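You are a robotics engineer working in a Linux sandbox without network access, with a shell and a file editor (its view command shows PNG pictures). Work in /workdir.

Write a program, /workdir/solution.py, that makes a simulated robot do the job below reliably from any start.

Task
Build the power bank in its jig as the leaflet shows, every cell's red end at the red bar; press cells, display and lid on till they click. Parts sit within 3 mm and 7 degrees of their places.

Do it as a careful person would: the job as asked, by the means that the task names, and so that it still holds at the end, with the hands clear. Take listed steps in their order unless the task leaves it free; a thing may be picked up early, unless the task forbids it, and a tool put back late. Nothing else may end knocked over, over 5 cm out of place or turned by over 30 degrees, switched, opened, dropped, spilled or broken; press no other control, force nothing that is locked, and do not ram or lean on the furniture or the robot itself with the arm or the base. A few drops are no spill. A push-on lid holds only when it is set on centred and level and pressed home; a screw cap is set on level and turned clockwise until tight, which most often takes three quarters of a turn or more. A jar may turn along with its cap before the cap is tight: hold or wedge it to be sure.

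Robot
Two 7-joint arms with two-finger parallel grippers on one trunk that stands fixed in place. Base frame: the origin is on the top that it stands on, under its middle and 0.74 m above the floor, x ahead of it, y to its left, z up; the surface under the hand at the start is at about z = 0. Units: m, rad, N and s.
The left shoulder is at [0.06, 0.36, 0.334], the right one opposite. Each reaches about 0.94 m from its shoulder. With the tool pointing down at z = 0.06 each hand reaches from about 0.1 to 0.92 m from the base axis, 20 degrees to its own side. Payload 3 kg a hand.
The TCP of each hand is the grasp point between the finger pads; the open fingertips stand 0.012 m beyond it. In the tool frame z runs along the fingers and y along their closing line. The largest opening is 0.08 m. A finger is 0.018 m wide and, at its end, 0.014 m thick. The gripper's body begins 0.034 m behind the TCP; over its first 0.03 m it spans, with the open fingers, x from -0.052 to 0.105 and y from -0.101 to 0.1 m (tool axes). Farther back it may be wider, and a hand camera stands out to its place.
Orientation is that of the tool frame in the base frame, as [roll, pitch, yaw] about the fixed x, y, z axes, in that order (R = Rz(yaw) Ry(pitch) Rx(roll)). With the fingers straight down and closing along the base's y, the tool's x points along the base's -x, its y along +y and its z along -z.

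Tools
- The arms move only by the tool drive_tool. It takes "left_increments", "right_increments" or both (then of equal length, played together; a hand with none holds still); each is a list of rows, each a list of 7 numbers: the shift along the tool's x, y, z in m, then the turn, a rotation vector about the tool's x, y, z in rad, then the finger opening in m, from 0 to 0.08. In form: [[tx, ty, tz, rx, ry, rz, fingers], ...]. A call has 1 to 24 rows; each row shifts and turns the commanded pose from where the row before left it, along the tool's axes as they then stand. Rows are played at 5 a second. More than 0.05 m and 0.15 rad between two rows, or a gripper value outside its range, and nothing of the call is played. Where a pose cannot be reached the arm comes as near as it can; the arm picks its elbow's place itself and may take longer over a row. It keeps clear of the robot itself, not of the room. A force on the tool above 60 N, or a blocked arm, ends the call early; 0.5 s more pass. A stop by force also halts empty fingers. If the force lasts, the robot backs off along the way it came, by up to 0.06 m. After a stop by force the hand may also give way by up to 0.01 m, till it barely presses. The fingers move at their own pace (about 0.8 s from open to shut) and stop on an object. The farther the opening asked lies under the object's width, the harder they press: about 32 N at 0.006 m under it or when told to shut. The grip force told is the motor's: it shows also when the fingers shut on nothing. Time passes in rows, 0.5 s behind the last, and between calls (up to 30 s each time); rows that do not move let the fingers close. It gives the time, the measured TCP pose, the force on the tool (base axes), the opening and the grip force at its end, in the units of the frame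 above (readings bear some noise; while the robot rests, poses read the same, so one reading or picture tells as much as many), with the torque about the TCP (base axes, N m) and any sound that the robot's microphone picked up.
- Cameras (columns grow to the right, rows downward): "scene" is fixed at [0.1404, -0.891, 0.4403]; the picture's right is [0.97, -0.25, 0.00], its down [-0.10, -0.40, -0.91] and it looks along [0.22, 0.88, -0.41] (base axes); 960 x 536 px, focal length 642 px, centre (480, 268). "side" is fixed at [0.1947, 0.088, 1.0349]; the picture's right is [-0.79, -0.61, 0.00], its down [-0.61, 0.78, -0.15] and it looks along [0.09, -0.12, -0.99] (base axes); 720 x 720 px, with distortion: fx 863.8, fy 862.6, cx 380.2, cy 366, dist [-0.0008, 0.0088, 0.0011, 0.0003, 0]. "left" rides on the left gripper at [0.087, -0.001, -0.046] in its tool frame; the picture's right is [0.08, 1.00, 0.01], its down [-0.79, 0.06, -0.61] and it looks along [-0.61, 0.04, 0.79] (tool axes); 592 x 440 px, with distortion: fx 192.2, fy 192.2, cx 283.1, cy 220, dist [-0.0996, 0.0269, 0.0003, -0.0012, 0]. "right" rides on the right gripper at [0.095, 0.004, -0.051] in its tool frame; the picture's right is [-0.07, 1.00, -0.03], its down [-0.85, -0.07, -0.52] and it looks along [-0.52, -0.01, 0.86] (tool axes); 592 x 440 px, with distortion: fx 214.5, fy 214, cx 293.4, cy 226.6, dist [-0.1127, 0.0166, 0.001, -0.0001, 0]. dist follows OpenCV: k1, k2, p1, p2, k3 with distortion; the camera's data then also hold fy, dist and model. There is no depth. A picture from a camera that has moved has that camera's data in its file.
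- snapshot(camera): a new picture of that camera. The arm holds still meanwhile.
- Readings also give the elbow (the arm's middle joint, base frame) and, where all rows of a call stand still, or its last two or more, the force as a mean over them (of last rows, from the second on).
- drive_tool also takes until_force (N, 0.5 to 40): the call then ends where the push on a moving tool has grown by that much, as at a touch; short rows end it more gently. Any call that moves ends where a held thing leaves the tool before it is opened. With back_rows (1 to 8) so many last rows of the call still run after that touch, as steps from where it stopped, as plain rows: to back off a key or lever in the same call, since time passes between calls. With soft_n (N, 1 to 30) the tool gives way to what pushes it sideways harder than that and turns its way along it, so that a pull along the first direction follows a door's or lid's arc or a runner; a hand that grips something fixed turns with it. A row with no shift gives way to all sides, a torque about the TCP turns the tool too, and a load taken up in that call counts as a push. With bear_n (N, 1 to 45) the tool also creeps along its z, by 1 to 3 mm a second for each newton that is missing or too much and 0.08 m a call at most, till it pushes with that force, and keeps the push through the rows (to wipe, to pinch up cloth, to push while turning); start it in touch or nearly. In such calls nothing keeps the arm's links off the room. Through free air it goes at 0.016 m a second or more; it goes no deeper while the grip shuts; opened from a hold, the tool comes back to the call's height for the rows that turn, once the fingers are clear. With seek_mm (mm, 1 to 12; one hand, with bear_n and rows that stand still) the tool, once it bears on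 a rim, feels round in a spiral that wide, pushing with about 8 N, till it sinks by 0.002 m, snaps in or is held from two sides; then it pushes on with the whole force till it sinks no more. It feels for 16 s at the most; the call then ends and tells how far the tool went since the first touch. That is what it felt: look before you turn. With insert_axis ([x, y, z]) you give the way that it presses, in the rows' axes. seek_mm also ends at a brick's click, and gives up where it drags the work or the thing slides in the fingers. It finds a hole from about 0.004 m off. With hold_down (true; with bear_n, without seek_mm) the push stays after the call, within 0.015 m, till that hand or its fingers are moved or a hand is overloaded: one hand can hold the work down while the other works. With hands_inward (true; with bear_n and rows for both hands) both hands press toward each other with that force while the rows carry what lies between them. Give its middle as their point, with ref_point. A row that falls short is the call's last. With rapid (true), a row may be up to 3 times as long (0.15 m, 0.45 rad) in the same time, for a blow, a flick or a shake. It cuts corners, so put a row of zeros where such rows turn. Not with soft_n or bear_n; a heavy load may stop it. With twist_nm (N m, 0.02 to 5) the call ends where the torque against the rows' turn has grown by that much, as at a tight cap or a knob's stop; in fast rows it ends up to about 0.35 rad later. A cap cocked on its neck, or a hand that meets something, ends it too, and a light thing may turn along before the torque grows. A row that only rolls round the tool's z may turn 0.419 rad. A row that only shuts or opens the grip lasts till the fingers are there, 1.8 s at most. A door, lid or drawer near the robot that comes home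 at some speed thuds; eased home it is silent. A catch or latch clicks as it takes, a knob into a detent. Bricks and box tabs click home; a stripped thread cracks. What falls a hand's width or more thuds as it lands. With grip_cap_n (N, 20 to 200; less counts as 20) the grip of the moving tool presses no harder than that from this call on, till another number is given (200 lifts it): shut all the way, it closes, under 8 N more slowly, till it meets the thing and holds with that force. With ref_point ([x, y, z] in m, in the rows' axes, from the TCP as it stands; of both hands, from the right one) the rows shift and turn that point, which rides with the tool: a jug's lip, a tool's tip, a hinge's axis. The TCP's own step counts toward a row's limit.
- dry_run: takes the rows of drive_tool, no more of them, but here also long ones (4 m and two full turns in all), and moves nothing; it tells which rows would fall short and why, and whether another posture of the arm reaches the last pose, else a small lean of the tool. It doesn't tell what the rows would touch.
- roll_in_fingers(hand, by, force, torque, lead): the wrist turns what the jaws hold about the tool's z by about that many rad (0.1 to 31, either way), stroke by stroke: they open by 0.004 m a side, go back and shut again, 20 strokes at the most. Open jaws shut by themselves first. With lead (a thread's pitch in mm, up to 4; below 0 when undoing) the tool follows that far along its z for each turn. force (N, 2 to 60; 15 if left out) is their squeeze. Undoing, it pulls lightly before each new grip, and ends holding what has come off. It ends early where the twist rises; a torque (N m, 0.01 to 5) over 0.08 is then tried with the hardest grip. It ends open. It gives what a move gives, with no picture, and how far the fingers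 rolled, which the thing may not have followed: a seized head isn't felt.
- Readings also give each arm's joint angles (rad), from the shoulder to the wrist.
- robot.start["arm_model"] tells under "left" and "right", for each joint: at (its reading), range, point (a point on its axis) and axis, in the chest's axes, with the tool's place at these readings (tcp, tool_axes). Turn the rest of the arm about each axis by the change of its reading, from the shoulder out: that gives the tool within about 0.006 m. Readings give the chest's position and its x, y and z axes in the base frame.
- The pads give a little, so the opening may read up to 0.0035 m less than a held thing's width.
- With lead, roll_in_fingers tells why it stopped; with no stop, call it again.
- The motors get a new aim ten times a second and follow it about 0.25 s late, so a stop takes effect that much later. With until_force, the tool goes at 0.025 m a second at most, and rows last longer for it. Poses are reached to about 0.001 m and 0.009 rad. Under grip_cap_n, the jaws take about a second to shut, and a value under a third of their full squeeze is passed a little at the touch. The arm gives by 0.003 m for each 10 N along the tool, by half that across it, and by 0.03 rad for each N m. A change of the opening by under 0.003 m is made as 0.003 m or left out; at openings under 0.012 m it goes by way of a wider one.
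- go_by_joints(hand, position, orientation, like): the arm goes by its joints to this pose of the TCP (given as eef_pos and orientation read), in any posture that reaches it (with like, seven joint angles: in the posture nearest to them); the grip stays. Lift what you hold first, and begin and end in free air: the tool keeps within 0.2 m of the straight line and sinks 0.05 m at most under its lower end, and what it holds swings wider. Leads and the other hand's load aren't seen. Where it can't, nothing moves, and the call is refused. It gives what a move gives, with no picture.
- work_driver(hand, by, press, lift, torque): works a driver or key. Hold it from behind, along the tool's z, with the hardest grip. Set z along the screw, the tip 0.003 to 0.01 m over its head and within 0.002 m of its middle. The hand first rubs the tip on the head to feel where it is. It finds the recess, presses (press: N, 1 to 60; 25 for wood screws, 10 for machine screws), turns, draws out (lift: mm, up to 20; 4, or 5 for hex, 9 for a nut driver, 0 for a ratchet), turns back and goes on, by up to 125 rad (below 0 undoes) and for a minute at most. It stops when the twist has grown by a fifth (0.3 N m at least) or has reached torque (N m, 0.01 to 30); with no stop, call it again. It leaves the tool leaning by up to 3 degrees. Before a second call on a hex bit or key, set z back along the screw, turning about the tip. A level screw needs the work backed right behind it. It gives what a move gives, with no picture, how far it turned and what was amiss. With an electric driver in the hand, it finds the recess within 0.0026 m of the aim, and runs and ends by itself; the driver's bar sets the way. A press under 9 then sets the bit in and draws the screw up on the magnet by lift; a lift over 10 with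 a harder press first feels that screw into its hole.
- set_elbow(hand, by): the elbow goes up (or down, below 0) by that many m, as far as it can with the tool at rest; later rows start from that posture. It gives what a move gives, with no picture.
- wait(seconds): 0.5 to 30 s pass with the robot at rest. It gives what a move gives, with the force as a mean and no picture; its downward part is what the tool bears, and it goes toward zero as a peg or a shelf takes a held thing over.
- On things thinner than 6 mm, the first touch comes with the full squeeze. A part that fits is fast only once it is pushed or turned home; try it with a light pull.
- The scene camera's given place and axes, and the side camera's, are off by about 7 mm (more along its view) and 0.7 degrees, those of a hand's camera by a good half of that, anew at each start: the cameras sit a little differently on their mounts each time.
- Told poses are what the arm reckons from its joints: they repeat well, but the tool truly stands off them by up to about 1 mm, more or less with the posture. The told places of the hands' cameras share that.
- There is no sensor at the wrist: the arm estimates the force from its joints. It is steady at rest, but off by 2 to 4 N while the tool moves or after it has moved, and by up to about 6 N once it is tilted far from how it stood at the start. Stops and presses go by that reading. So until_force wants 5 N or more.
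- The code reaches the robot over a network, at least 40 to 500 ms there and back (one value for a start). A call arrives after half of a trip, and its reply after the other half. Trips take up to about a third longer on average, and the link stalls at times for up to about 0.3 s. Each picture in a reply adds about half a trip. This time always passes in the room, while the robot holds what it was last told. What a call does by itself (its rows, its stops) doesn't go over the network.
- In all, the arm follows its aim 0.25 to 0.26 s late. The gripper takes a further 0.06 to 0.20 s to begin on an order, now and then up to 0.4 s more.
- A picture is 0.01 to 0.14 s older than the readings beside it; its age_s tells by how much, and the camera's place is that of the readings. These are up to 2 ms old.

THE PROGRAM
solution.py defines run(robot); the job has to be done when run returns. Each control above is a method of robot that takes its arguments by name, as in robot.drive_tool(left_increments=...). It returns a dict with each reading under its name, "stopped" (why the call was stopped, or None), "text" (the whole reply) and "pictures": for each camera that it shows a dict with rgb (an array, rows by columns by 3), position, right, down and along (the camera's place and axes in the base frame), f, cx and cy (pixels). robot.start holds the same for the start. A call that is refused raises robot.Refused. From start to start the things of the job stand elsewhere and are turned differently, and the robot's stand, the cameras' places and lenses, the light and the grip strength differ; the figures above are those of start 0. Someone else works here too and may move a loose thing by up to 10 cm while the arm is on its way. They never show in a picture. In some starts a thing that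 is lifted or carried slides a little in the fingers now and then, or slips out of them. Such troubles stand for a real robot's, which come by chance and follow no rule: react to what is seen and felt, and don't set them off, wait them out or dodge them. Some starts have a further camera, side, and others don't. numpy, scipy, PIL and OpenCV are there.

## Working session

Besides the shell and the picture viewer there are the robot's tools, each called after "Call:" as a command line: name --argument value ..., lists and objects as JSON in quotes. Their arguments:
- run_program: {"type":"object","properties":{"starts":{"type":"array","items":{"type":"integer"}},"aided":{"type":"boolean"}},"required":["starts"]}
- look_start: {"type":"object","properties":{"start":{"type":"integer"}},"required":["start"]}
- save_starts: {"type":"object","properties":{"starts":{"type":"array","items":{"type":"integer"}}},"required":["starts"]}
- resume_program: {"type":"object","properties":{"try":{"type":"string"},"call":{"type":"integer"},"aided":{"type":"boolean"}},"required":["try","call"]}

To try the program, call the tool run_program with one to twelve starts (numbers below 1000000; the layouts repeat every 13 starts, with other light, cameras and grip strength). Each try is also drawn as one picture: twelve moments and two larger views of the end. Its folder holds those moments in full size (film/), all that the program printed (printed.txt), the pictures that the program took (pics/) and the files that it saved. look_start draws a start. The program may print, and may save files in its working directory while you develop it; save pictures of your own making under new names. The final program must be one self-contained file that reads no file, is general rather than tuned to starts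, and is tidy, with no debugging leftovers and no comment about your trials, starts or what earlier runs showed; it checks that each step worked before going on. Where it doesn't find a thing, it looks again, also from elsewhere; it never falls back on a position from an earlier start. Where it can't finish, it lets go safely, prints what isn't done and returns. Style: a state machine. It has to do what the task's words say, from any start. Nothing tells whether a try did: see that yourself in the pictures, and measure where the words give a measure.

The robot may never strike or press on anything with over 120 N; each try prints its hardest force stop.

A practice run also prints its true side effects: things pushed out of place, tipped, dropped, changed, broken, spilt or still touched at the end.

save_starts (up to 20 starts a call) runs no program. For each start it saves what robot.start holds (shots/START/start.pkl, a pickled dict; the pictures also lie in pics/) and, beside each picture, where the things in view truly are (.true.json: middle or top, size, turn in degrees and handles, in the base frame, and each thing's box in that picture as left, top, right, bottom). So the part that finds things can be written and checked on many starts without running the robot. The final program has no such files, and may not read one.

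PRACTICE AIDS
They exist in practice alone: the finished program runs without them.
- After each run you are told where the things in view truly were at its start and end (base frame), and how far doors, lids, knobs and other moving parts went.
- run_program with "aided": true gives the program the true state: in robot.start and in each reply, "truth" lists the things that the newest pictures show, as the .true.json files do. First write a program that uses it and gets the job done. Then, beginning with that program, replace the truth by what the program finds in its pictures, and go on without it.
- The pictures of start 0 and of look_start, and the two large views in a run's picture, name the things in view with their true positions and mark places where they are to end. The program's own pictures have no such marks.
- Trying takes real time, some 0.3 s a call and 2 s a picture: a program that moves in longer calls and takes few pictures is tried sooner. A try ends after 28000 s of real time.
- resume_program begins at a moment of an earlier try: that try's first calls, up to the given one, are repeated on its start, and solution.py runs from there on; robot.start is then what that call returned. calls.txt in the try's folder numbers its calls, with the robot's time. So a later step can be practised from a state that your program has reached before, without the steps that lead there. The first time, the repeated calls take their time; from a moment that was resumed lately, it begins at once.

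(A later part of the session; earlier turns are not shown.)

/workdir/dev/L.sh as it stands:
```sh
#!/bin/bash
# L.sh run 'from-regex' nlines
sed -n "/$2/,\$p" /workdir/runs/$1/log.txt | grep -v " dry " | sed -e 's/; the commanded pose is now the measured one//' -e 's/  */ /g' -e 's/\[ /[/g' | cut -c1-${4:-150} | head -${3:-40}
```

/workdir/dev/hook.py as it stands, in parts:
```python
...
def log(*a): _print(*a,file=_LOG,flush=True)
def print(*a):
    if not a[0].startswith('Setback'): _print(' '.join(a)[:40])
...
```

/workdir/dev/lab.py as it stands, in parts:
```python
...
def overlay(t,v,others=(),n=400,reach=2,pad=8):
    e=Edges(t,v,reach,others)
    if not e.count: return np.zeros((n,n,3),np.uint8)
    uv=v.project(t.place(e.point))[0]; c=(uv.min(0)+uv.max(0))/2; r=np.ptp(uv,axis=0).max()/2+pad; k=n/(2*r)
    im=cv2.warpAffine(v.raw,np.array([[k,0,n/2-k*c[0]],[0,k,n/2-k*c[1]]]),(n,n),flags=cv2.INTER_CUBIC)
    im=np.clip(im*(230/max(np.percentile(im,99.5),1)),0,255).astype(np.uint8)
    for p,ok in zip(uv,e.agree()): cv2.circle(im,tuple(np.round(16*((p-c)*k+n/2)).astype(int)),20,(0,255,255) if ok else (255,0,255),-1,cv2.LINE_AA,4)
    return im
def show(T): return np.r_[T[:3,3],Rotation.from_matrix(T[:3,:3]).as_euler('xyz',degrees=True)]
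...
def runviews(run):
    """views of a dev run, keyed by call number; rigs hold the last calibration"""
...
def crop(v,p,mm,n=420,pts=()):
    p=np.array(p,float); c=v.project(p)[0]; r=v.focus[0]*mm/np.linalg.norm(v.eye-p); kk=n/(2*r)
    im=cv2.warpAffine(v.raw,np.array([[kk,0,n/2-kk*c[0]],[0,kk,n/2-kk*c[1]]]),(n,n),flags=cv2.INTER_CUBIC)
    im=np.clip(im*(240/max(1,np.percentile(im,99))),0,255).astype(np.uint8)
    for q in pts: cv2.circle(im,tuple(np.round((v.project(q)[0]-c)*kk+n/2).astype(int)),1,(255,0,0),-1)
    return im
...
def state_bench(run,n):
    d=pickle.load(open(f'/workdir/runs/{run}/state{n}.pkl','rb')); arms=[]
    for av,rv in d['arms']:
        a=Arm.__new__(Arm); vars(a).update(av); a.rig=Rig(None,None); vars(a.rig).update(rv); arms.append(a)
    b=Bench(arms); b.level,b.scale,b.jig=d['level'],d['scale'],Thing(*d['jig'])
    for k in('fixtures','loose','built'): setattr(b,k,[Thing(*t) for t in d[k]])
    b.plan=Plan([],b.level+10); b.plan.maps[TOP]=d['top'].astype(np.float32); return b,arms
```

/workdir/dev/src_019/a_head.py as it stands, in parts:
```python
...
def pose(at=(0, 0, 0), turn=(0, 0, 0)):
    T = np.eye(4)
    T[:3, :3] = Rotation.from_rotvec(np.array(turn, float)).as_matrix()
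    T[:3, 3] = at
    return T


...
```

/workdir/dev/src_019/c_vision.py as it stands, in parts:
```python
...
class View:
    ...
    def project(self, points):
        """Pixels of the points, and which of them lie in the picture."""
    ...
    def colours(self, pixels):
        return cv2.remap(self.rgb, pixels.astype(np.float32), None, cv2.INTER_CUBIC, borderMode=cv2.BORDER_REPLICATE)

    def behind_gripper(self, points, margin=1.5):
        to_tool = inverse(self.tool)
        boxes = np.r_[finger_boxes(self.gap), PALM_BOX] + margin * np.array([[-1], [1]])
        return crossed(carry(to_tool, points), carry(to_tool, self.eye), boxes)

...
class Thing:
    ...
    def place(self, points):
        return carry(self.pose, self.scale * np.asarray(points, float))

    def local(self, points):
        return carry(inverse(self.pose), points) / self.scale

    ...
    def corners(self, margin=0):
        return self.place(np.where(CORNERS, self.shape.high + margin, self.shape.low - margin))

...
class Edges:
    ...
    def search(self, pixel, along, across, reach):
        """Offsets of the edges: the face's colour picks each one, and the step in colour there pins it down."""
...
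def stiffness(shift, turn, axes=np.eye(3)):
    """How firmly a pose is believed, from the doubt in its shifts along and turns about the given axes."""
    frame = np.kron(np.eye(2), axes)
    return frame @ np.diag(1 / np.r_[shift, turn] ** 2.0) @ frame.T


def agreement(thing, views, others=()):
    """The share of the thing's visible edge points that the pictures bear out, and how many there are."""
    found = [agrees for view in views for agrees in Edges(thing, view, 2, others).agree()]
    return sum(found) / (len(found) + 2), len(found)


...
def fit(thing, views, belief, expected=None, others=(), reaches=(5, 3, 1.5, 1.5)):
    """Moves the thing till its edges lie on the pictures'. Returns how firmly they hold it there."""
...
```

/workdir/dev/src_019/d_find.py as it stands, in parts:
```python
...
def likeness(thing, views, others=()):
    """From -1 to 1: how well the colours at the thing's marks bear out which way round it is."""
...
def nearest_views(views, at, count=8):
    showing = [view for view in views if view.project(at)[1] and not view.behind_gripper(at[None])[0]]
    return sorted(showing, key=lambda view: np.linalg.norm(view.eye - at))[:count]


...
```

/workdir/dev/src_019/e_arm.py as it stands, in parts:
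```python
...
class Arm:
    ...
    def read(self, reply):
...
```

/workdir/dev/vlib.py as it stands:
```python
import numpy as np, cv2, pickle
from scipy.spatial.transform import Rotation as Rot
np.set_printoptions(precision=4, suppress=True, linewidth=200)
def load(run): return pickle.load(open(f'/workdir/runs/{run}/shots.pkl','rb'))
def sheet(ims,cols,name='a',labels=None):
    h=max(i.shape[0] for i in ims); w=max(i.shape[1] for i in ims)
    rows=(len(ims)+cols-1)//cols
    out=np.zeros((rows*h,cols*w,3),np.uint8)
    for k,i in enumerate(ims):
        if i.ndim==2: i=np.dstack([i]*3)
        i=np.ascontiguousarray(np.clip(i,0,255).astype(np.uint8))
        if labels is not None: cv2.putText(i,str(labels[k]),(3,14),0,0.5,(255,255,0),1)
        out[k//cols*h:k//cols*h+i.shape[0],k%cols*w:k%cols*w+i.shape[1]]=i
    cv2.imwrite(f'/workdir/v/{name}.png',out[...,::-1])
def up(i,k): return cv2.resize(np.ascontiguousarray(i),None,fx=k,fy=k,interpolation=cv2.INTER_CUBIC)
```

```bash
cd /workdir; sed -n '/\[1545\]/,$p' runs/019_start43/log.txt | cut -c1-150 | tail -28; dev/L.sh 019_start43 '== step 13 ' 30 170 | grep -v feel | tail -16; cd dev; cat > t25.py <<'E'
exec(open('lab.py').read())
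V,rigs=runviews('019_start47'); b,arms=state_bench('019_start47',680)
d=b.loose[-1]; vs=nearest_views([V[n] for n in V.S if 662<n<=680],d.middle,3)
ims=[overlay(d,v,b.parts,n=400,pad=40) for v in vs]
V,rigs=runviews('019_start48'); p=(180.7,-285.1,3); vs=nearest_views([V[n] for n in list(V.S)[:30]],np.array(p),2); ims+=[crop(v,p,90,400) for v in vs]
V,rigs=runviews('019_start43'); ims+=[cv2.resize(V[1587].raw[:,76:516],(400,400))]
sheet(ims,3)
E
python t25.py
```

```text
 [946] right hand out of reach, approached as far as the arm can: row 10 (row 10: joint 6, 7 at its end (1 is at the shoulder); short by 0.004 m and 0.105 rad)
 sight [942, 947] [-0.44 -2.14 -1.62 0. 0. -0.01] [0.91 0. ] foot 2.86
 !! approach [947] the reflector isn't where it was
 recover -> next_step
== step 13 reflector call 948 t 1270
 [977] stopped in row 3 (right hand): the arm was blocked (arm near the robot's body)
 !! search [977] the right arm was stopped: stopped in row 3 (right hand): the arm was blocked (arm near the robot's body)
 [978] right hand out of reach, approached as far as the arm can: row 4 (row 4: joint 4 at its end (1 is at the shoulder); short by 0.004 m and 0.0 rad)
 recover -> next_step
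== step 13 reflector call 978 t 1278
 SKIP reflector
== step 14 button call 978 t 1278
 sight [987, 990] [-0.02 0.2 -0.08 0. -0. -0. ] [0.82 0.92] foot -0.57
 sight [987, 990, 993] [-0.05 0.12 0.17 -0. -0. 0.02] [0.82 0.92 0.92] foot -0.40
 home 1 [0.15 -0.15 -0.03 6.13 1.31 -0.77]
 approach left grip 11 at 0 cost 0.3 drop 0.0 [230. 73. 10.] [-0. -0. -3.03] [-0. 0. -1.58]
```

View /workdir/v/a.png

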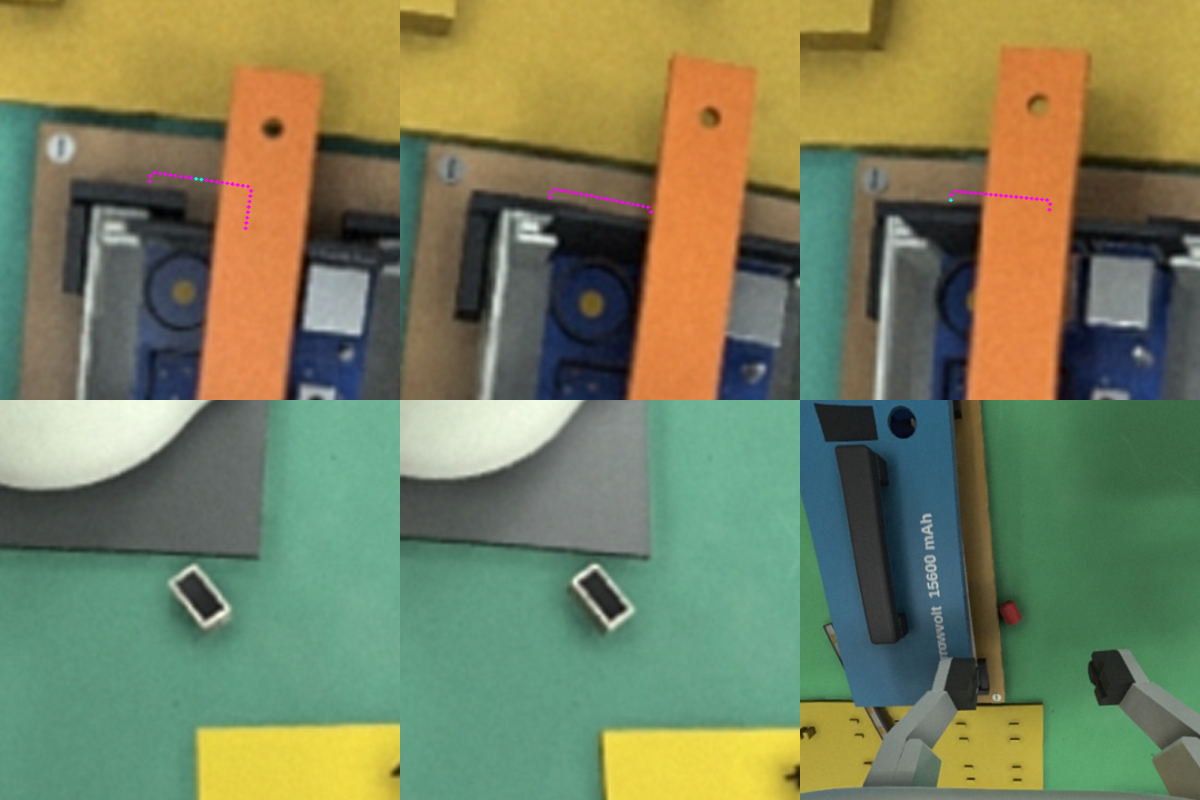

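```bash
cd /workdir; dev/L.sh 019_start44 '== step 1 ' 34 150 | grep -v home | tail -24; echo; dev/L.sh 019_start45 '== step 5 ' 36 150 | grep -v home | tail -24; echo; dev/L.sh 019_start50 '== step 5 ' 60 150 | grep -E 'approach|feel|sight' | tail -17; echo;  dev/L.sh 019_start48 '== step 5 ' 30 150 | grep -v home | tail -15
```

```text
 approach left grip 2 at -54 cost 1.6 drop 0.0 [462. 284. 20.] [0. 0. -1.56] [0. -0. -1.57]
 [168] feel [-0.69 0.32 0.23] z 19.84 F [-1.3 0.7 0.5] gap 14.10
 grasp gap-width -1.01 hold [52.35 0. -23.79 -0. -0.21 0. ]
 [174] sabotage left the tool at [326. 96. 52.]
 !! bring [174] the left arm was stopped: SABOTAGE: the held thing left the tool
 recover -> check
 base [179, 182] [0.09 -0.17 -0.4 ] 0.24
 sight [179, 182] [1.05 2.19 4.47 -0.02 2.63 0.71] [0.59 0.95] foot 14.13
 verdict False [3.47 10.42] felt False share 0.79
 !! check [182] the red bar sits askew
 recover -> next_step
== step 1 red bar call 183 t 443
 sight [187, 190] [0.4 0.02 -0.12 -0. -0.18 0.08] [0.88 0.67] foot 14.19
 sight [187, 190, 193] [0.12 -0.11 0. -0.01 0.09 0.15] [0.9 0.66 0.58] foot 14.09
 approach left grip 2 at 0 cost 0.2 drop 0.0 [328. 40. 33.] [0.04 0. -1.56] [-0. -0. -1.58]
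 [195] feel [0.06 -0.42 -0.22] z 32.63 F [-0.3 1.2 -0.6] gap 14.10
 grasp gap-width -1.01 hold [-0.32 -0. -23.32 -0. 0.07 -0. ]
 bring hold change [0.54 0.08 0. -0. -0. 0.02]
 [206] feel [0.26 -0.42 12.89] z 38.03 F [-2. 1.2 1.4] gap 1.20
 bring hold change [0.21 0.08 0. -0. -0. 0. ]
 [212] feel [-0.66 -0.01 12.8 ] z 37.93 F [-2.1 1.2 0.4] gap 1.20
 bring hold change [-0.01 -0.13 0. -0. 0. 0.11]
 [221] feel [1.1 0.27 9.8 ] z 34.94 F [-0.8 0.9 0.8] gap 1.20
 bring hold change [0.04 0. 0. -0. -0. 0. ]

 [360] sabotage left the tool at [308. 47. 56.]
 !! bring [360] the left arm was stopped: SABOTAGE: the held thing left the tool
 recover -> check
 base [365, 368] [0.18 0.04 -0.09] 0.77 [0.32 0.38 -0.14] 0.8
 sight [365, 368] [-0.17 -3.51 3.29 -0.01 -0.16 5.91] [0.21 0.53] foot 17.15
 !! check [368] the cell isn't where it was
 recover -> next_step
== step 5 cell call 369 t 654
 search -> next_step
== step 5 cell call 381 t 662
 sight [385, 388] [0.14 0.02 -0.77 0. 0. 0.03] [0.88 0.82] foot 4.29
 sight [385, 388, 391] [0.02 -0. 0.14 -0. 0. -0.02] [0.91 0.81 0.85] foot 4.43
 approach left grip 65 at 0 cost 1.4 drop 7.1 [349. 218. 17.] [-0. -0. -1.77] [-0. 0. -1.69]
 [393] feel [0.32 -0.48 -0.01] z 17.48 F [1.1 1.3 0.4] gap 76.70
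 grasp gap-width -0.77 hold [-0.49 -0. -13.5 -0. 0. -0. ]
 bring hold change [-0.3 0.33 -0. 0. -0. -0.11]
 [401] heard: snap
 [404] feel [-0.15 -0.26 11.91] z 42.82 F [0.4 0.5 3.4] gap 67.50
 bring hold change [-0.16 0.08 -0. 0. 0. -0.08]
 [410] feel [-0.69 0.28 11.71] z 42.62 F [1. 0.5 2. ] gap 67.50
 bring hold change [-0.07 0.03 -0. 0. 0. -0.04]
 [418] feel [1.04 0.11 12.11] z 43.02 F [1.1 0.9 0.9] gap 67.50
 bring hold change [-0.03 0. -0. -0. 0. 0.03]
 [424] feel [-0.06 -1.02 11.91] z 42.83 F [-0.7 0.3 2.1] gap 67.50

 sight [399, 402] [-0.23 -0.1 0.32 -0. -0. -0.21] [0.71 0.61] foot 0.37
 sight [399, 402, 405] [0.04 -0.04 0.03 -0. 0. 0.15] [0.69 0.61 0.86] foot 0.41
 approach left grip 65 at 0 cost 2.0 drop 6.5 [317. 125. 16.] [0.3 -0. -1.58] [-0. -0. -1.54]
 [407] feel [0.06 -3.23 8.96] z 24.93 F [0.7 -0.3 3.5] gap 72.10
 sight [412, 415] [0.11 -0.05 0.06 0. -0. -0.26] [0.79 0.59] foot 0.47
 sight [412, 415, 418] [0.02 0.01 0.05 -0. -0. 0. ] [0.79 0.59 0.69] foot 0.52
 approach left grip 65 at 0 cost 1.7 drop 6.0 [317. 129. 19.] [-0. -0. -1.58] [-0. -0. -1.54]
 [420] feel [-0.22 0.29 2.4 ] z 21.55 F [1.2 0.7 5.2] gap 72.10
 sight [430, 433] [-0.5 -0.3 0.01 -0. 0. 0.2 ] [0.86 0.68] foot 0.53
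 sight [430, 433, 436] [0.01 0.02 -0. -0. 0. -0.05] [0.86 0.69 0.81] foot 0.53
 approach right grip 65 at 0 cost 2.0 drop 6.5 [317. 130. 17.] [-0. 0. 1.56] [-0. -0. 1.6]
 [439] feel [0.15 0.46 5.03] z 21.72 F [1.1 0.8 2.3] gap 72.40
 sight [446, 449] [0.36 0.47 -0.38 0. -0. 0.03] [0.69 0.66] foot 0.15
 sight [446, 449, 452] [0.3 -0.06 0.26 -0. -0. 0.63] [0.61 0.61 0.82] foot 0.41
 approach left grip 65 at 0 cost 2.1 drop 6.5 [317. 133. 16.] [-0.3 -0. -1.57] [-0. -0. -1.54]
 [455] feel [0.54 0.16 2.5 ] z 18.47 F [0.7 0.6 1.8] gap 72.10
 sight [459, 462] [-0.2 -0.12 -0.36 0. 0. -0.64] [0.68 0.79] foot 0.06

== step 5 cell call 394 t 691
 search -> next_step
== step 5 cell call 406 t 697
 sight [410, 413] [0.09 0.23 -0.48 0. -0. 0.04] [0.8 0.93] foot 4.46
 sight [410, 413, 416] [0.02 -0.12 0.05 -0. 0. 0.03] [0.8 0.92 0.95] foot 4.51
 approach left grip 65 at 0 cost 1.6 drop 6.5 [340. 224. 24.] [0. -0. -1.49] [-0. 0. -1.5]
 [419] feel [0.18 -0.5 0.04] z 23.69 F [1.3 0.2 1.6] gap 70.90
 grasp gap-width -1.19 hold [-0.32 0. -13.46 -0. 0. 0. ]
 bring hold change [-0.02 0.27 -0. -0. 0. 0.11]
 [427] feel [0.51 -0.75 7.77] z 43.48 F [-0.3 0.4 1.2] gap 62.10
 bring hold change [0.04 0.02 0. -0. -0. 0.1 ]
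 [435] feel [-0.17 -1.01 7.97] z 43.68 F [1. 0.6 1.4] gap 62.10
 bring hold change [-0.04 0.01 -0. -0. 0. -0.02]
 [441] feel [0.74 -0.46 7.77] z 43.48 F [0.1 1.5 1.9] gap 62.10
 bring hold change [-0.01 0. 0. -0. 0. -0.01]
```

```bash
cd /workdir/dev; cat > t26.py <<'E'
exec(open('lab.py').read())
cases=[(40,824,(275,-302,3),45),(46,392,(259,-209,-3),45),(45,278,(270,-154,0),45),(39,359,(306,-161,18),45),(46,195,(380,98,9),85),(48,208,(295,88,20),85),(50,205,(300,81,17),85),(43,194,(413,185,3),85),
(39,852,(350,-365,7),22),(46,896,(445,-123,-3),22),(39,932,(271,-256,11),18),(47,738,(327,-298,8),18),(40,1814,(289,-488,0),16),(41,1149,(211,-69,3),16),(43,1001,(237,56,-4),16),(50,1406,(388,-311,-1),16)]
ims=[];R={}
for k,n,p,mm in cases:
    V=R[k]=R.get(k) or runviews(f'019_start{k}')[0]
    vs=nearest_views([V[m] for m in [m for m in V.S if m>n][:8]],np.array(p),2)
    ims+=[crop(v,p,mm,290 if mm>30 else 145) for v in vs][:1 if mm>30 else 2]
a=np.vstack([np.hstack(ims[0:4]),np.hstack(ims[4:8]),np.hstack(ims[8:16]),np.hstack(ims[16:24])]); cv2.imwrite('/workdir/v/a.png',a[...,::-1])
E
python t26.py
```

```text
(no output)
```

View /workdir/v/a.png

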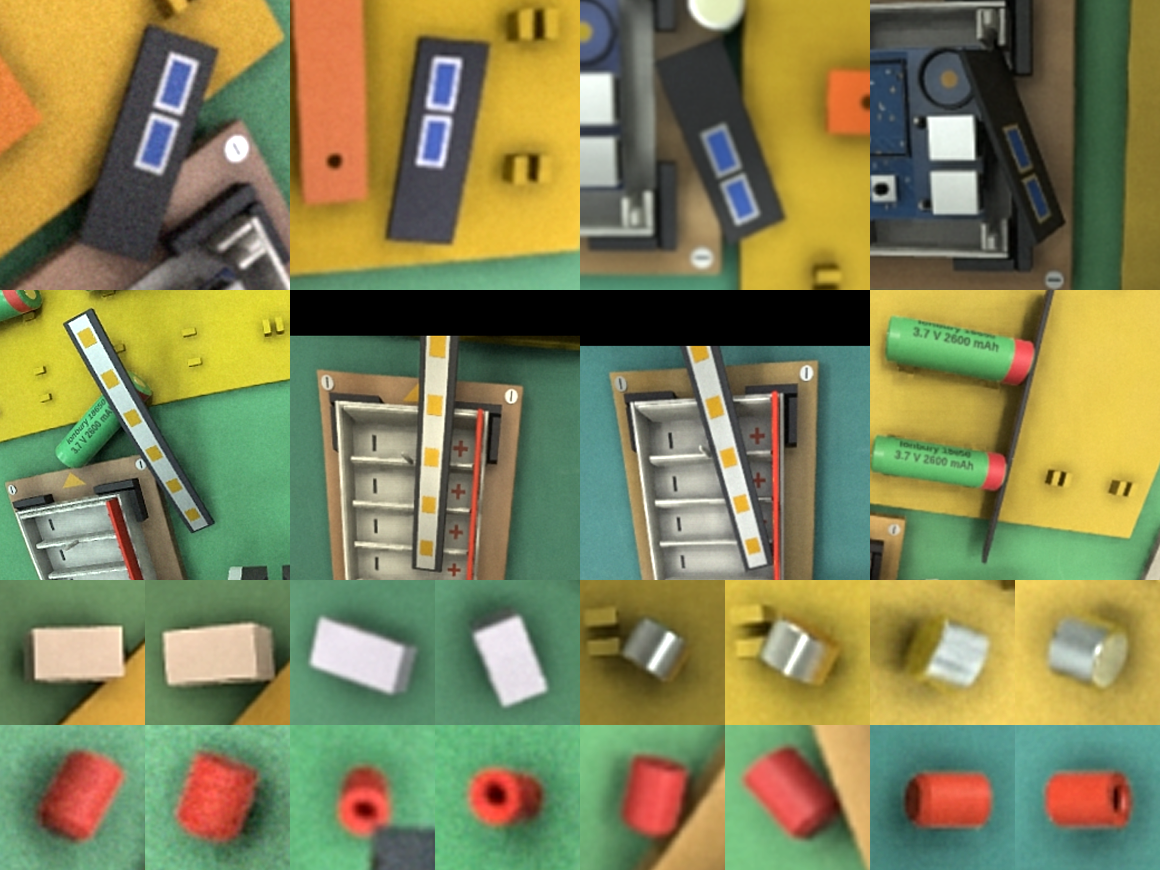

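```bash
cd /workdir/dev; ../dev/L.sh 019_start44 '== step 0 ' 14 150 | grep -v home | tail -8; cat > t27.py <<'E'
exec(open('lab.py').read())
ims=[]
for k,n,p,mm in [(44,0,(293,20,10),125),(44,179,(293,20,10),125),(50,405,(317,129,3),60),(45,365,(309,47,17),60),(48,0,(290,85,17),70),(51,0,(294,49,7),60)]:
    V=runviews(f'019_start{k}')[0]
    if not n: n={44:[m for m in V.S if V.S[m]['state']=='check'][:1],48:[m for m in V.S if m>440 and V.S[m]['state']=='recover'][:1],51:[m for m in V.S if m>368][:1]}[k][0]
    ims.append(crop(V[n],p,mm,400))
sheet(ims,3)
E
python t27.py
```

```text
 [132] feel [0.39 -0.34 -0.2 ] z 10.66 F [-1.4 1.5 0.3] gap 27.90
 grasp gap-width -1.02 hold [0.82 -12.49 -17.94 0.04 0. -90. ]
 [138] TRUTH off [0.25 -21.32 0.34] tilt 0
 bring hold change [0.38 0.14 0. -0. -0. -0.21]
 [142] feel [0.2 -0.87 2.2 ] z 20.04 F [-1. 1.6 1.4] gap 23.10
 verdict True [1.38 0.82] felt True share 0.36
== step 1 red bar call 150 t 415
 [154] untwist
```

View /workdir/v/a.png

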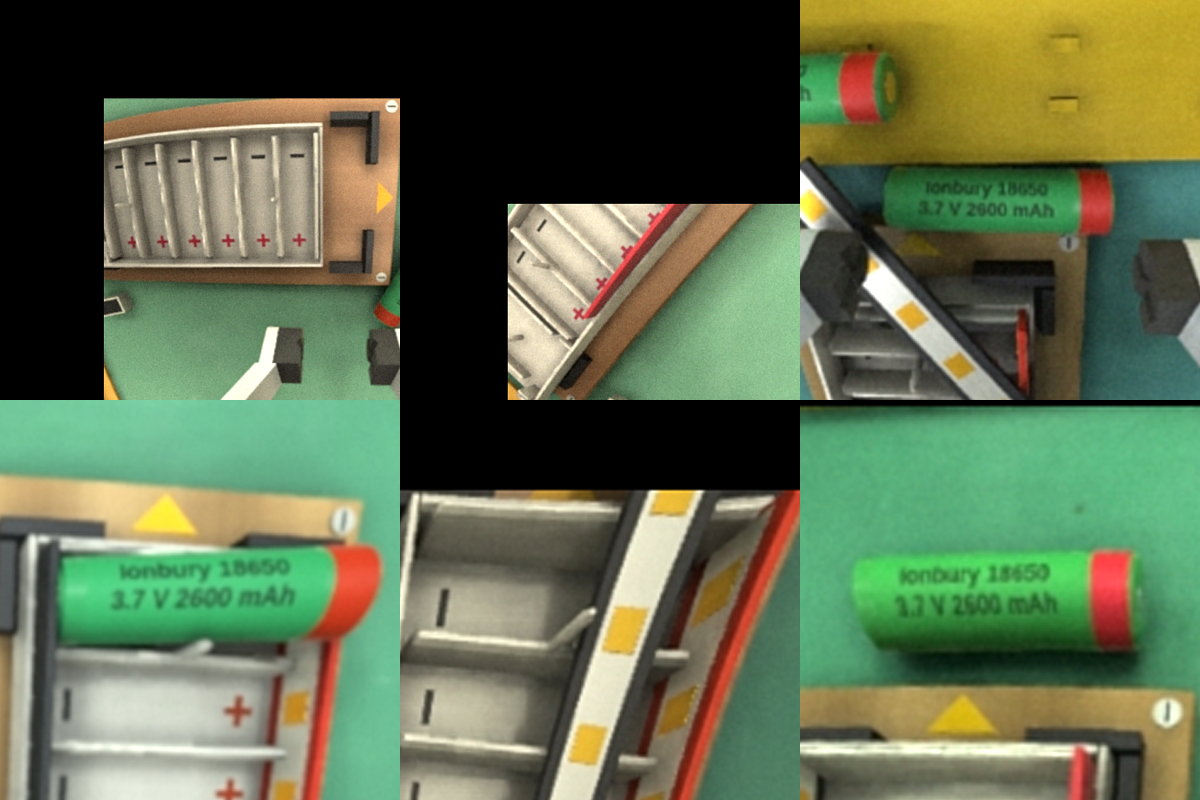

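```bash
cd /workdir/dev
cat >> lab.py <<'E'
def face(v,t,o,u,w,k=8):
    """picture rectified on a face of a thing: origin o, half spans u, w (part axes)"""
    u,w=np.array(u,float),np.array(w,float); a,b=(np.linspace(-1,1,int(2*k*np.linalg.norm(x))+1) for x in(u,w))
    P=t.place(np.array(o,float)+a[None,:,None]*u-b[:,None,None]*w); im=v.colours(v.project(P)[0])
    return np.clip(im*240/np.percentile(im,99),0,255).astype(np.uint8)
E
cat > t28.py <<'E'
exec(open('lab.py').read())
ims=[]
for run in('018_start28','018_start31','018_start35'):
    V=runviews(run)[0]; n0=[n for n,s in V.S.items() if s['state']=='grasp' and s['kind']=='port plate'][0]; t=V[n0].part
    for side in(1,-1):
        def q(n):
            v=V[n]; d=t.local(v.eye); return side*d[0]/(d@d)*v.project(t.corners())[1].all()*(not v.behind_gripper(t.corners()).any())
        n=max([n for n in V.S if n<n0],key=q); im=face(V[n],t,(side*1.15,0,10.05),(0,34,0),(0,0,14),6)
        for z in(0,10.05,20.1): im[int(6*(14+10.05-z)),::4]=(255,0,0)
        ims.append(im)
for k,n,p,yaw in [(46,392,(259,-209,-3),-3),(40,824,(275,-302,3),-86)]:
    V=runviews(f'019_start{k}')[0]; vs=[V[m] for m in [m for m in V.S if m>n][:6]]; sc=vs[0].things[0].scale; best=[]
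    for y in range(0,360,15):
        t=Thing('port plate',pose(p,np.radians(y)*Z)@pose(turn=-np.pi/2*Y)@pose(-10.05*sc*Z),sc); fit(t,vs,stiffness((2,2,2),(.2,.2,.2)),reaches=(5,3,2,1.5,1.5)); best.append((agreement(t,vs)[0]+.3*likeness(t,vs),t))
    s,t=max(best,key=lambda e:e[0]); print(s,show(t.pose)); im=face(nearest_views(vs,t.middle)[0],t,(1.15,0,10.05),(0,34,0),(0,0,14),6)
    for z in(0,10.05,20.1): im[int(6*(14+10.05-z)),::4]=(255,0,0)
    ims.append(im)
ims.append(0*ims[0]); a=np.vstack([np.hstack(ims[i:i+3]) for i in(0,3,6)])
V=runviews('019_start46')[0]; vs=[V[m] for m in [m for m in V.S if m>195][:6]]; sc=vs[0].things[0].scale; best=[]
for y in range(0,180,4):
  for tilt in(-.15,0,.15):
    t=Thing('black bar',pose((380,98,9),np.radians(y)*Z)@pose(turn=tilt*Y)@pose(turn=-np.pi/2*X)@pose(-8.5*sc*Z),sc); fit(t,vs[:4],stiffness((2,2,2),(.2,.2,.2)),reaches=(5,3,2,1.5)); best.append((agreement(t,vs)[0],t))
s,t=max(best,key=lambda e:e[0]); print(s,show(t.pose)); im=face(nearest_views(vs,t.middle)[0],t,(0,-1.15,8.5),(76,0,0),(0,0,12),8)
for z in(0,8.5,17): im[int(8*(12+8.5-z)),::4]=(255,0,0)
b=np.zeros((im.shape[0],a.shape[1],3),np.uint8); b[:,:im.shape[1]]=im
cv2.imwrite('/workdir/v/a.png',np.vstack([a,b])[...,::-1])
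E
python t28.py; cd ..; python - <<'E'
import glob,re,collections
D=collections.defaultdict(list)
for f in glob.glob('/workdir/runs/018_*/log.txt')+glob.glob('/workdir/runs/017_*/log.txt'):
    for l in open(f):
        if l.startswith('== step'): k=l.split()[3]
        m=re.search(r'verdict True .* felt (\w+) share ([\d.]+)',l)
        if m: D[k].append(float(m[2]))
for k,v in D.items(): print(k,len(v),sorted(v)[:7],sorted(v)[len(v)//2])
E
```

```text
1.2163209442161833 [ 268.4  -209.81   -3.1   -11.22  -89.27    7.72]
1.0040262153543202 [ 281.46 -309.75    2.51   35.15  -83.34  -85.93]
0.7684021543985637 [387.77 100.02   8.4  -85.79 -13.58 104.93]
shell 23 [0.96, 0.97, 0.97, 0.97, 0.97, 0.97, 0.97] 0.98
red 21 [0.85, 0.86, 0.87, 0.87, 0.88, 0.88, 0.89] 0.91
black 21 [0.62, 0.63, 0.68, 0.69, 0.69, 0.72, 0.74] 0.77
board 21 [0.64, 0.66, 0.68, 0.7, 0.7, 0.7, 0.7] 0.73
port 20 [0.35, 0.48, 0.58, 0.59, 0.61, 0.62, 0.62] 0.64
cell 101 [0.19, 0.22, 0.22, 0.24, 0.24, 0.25, 0.26] 0.39
strap 9 [0.55, 0.61, 0.63, 0.63, 0.64, 0.64, 0.65] 0.64
display 10 [0.98, 0.98, 0.98, 0.98, 0.98, 0.98, 0.98] 0.98
reflector 7 [0.73, 0.84, 0.84, 0.86, 0.94, 0.98, 0.98] 0.86
button 5 [0.85, 0.86, 0.87, 0.88, 0.91] 0.87
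lid 9 [0.73, 0.76, 0.79, 0.79, 0.8, 0.8, 0.81] 0.8
```

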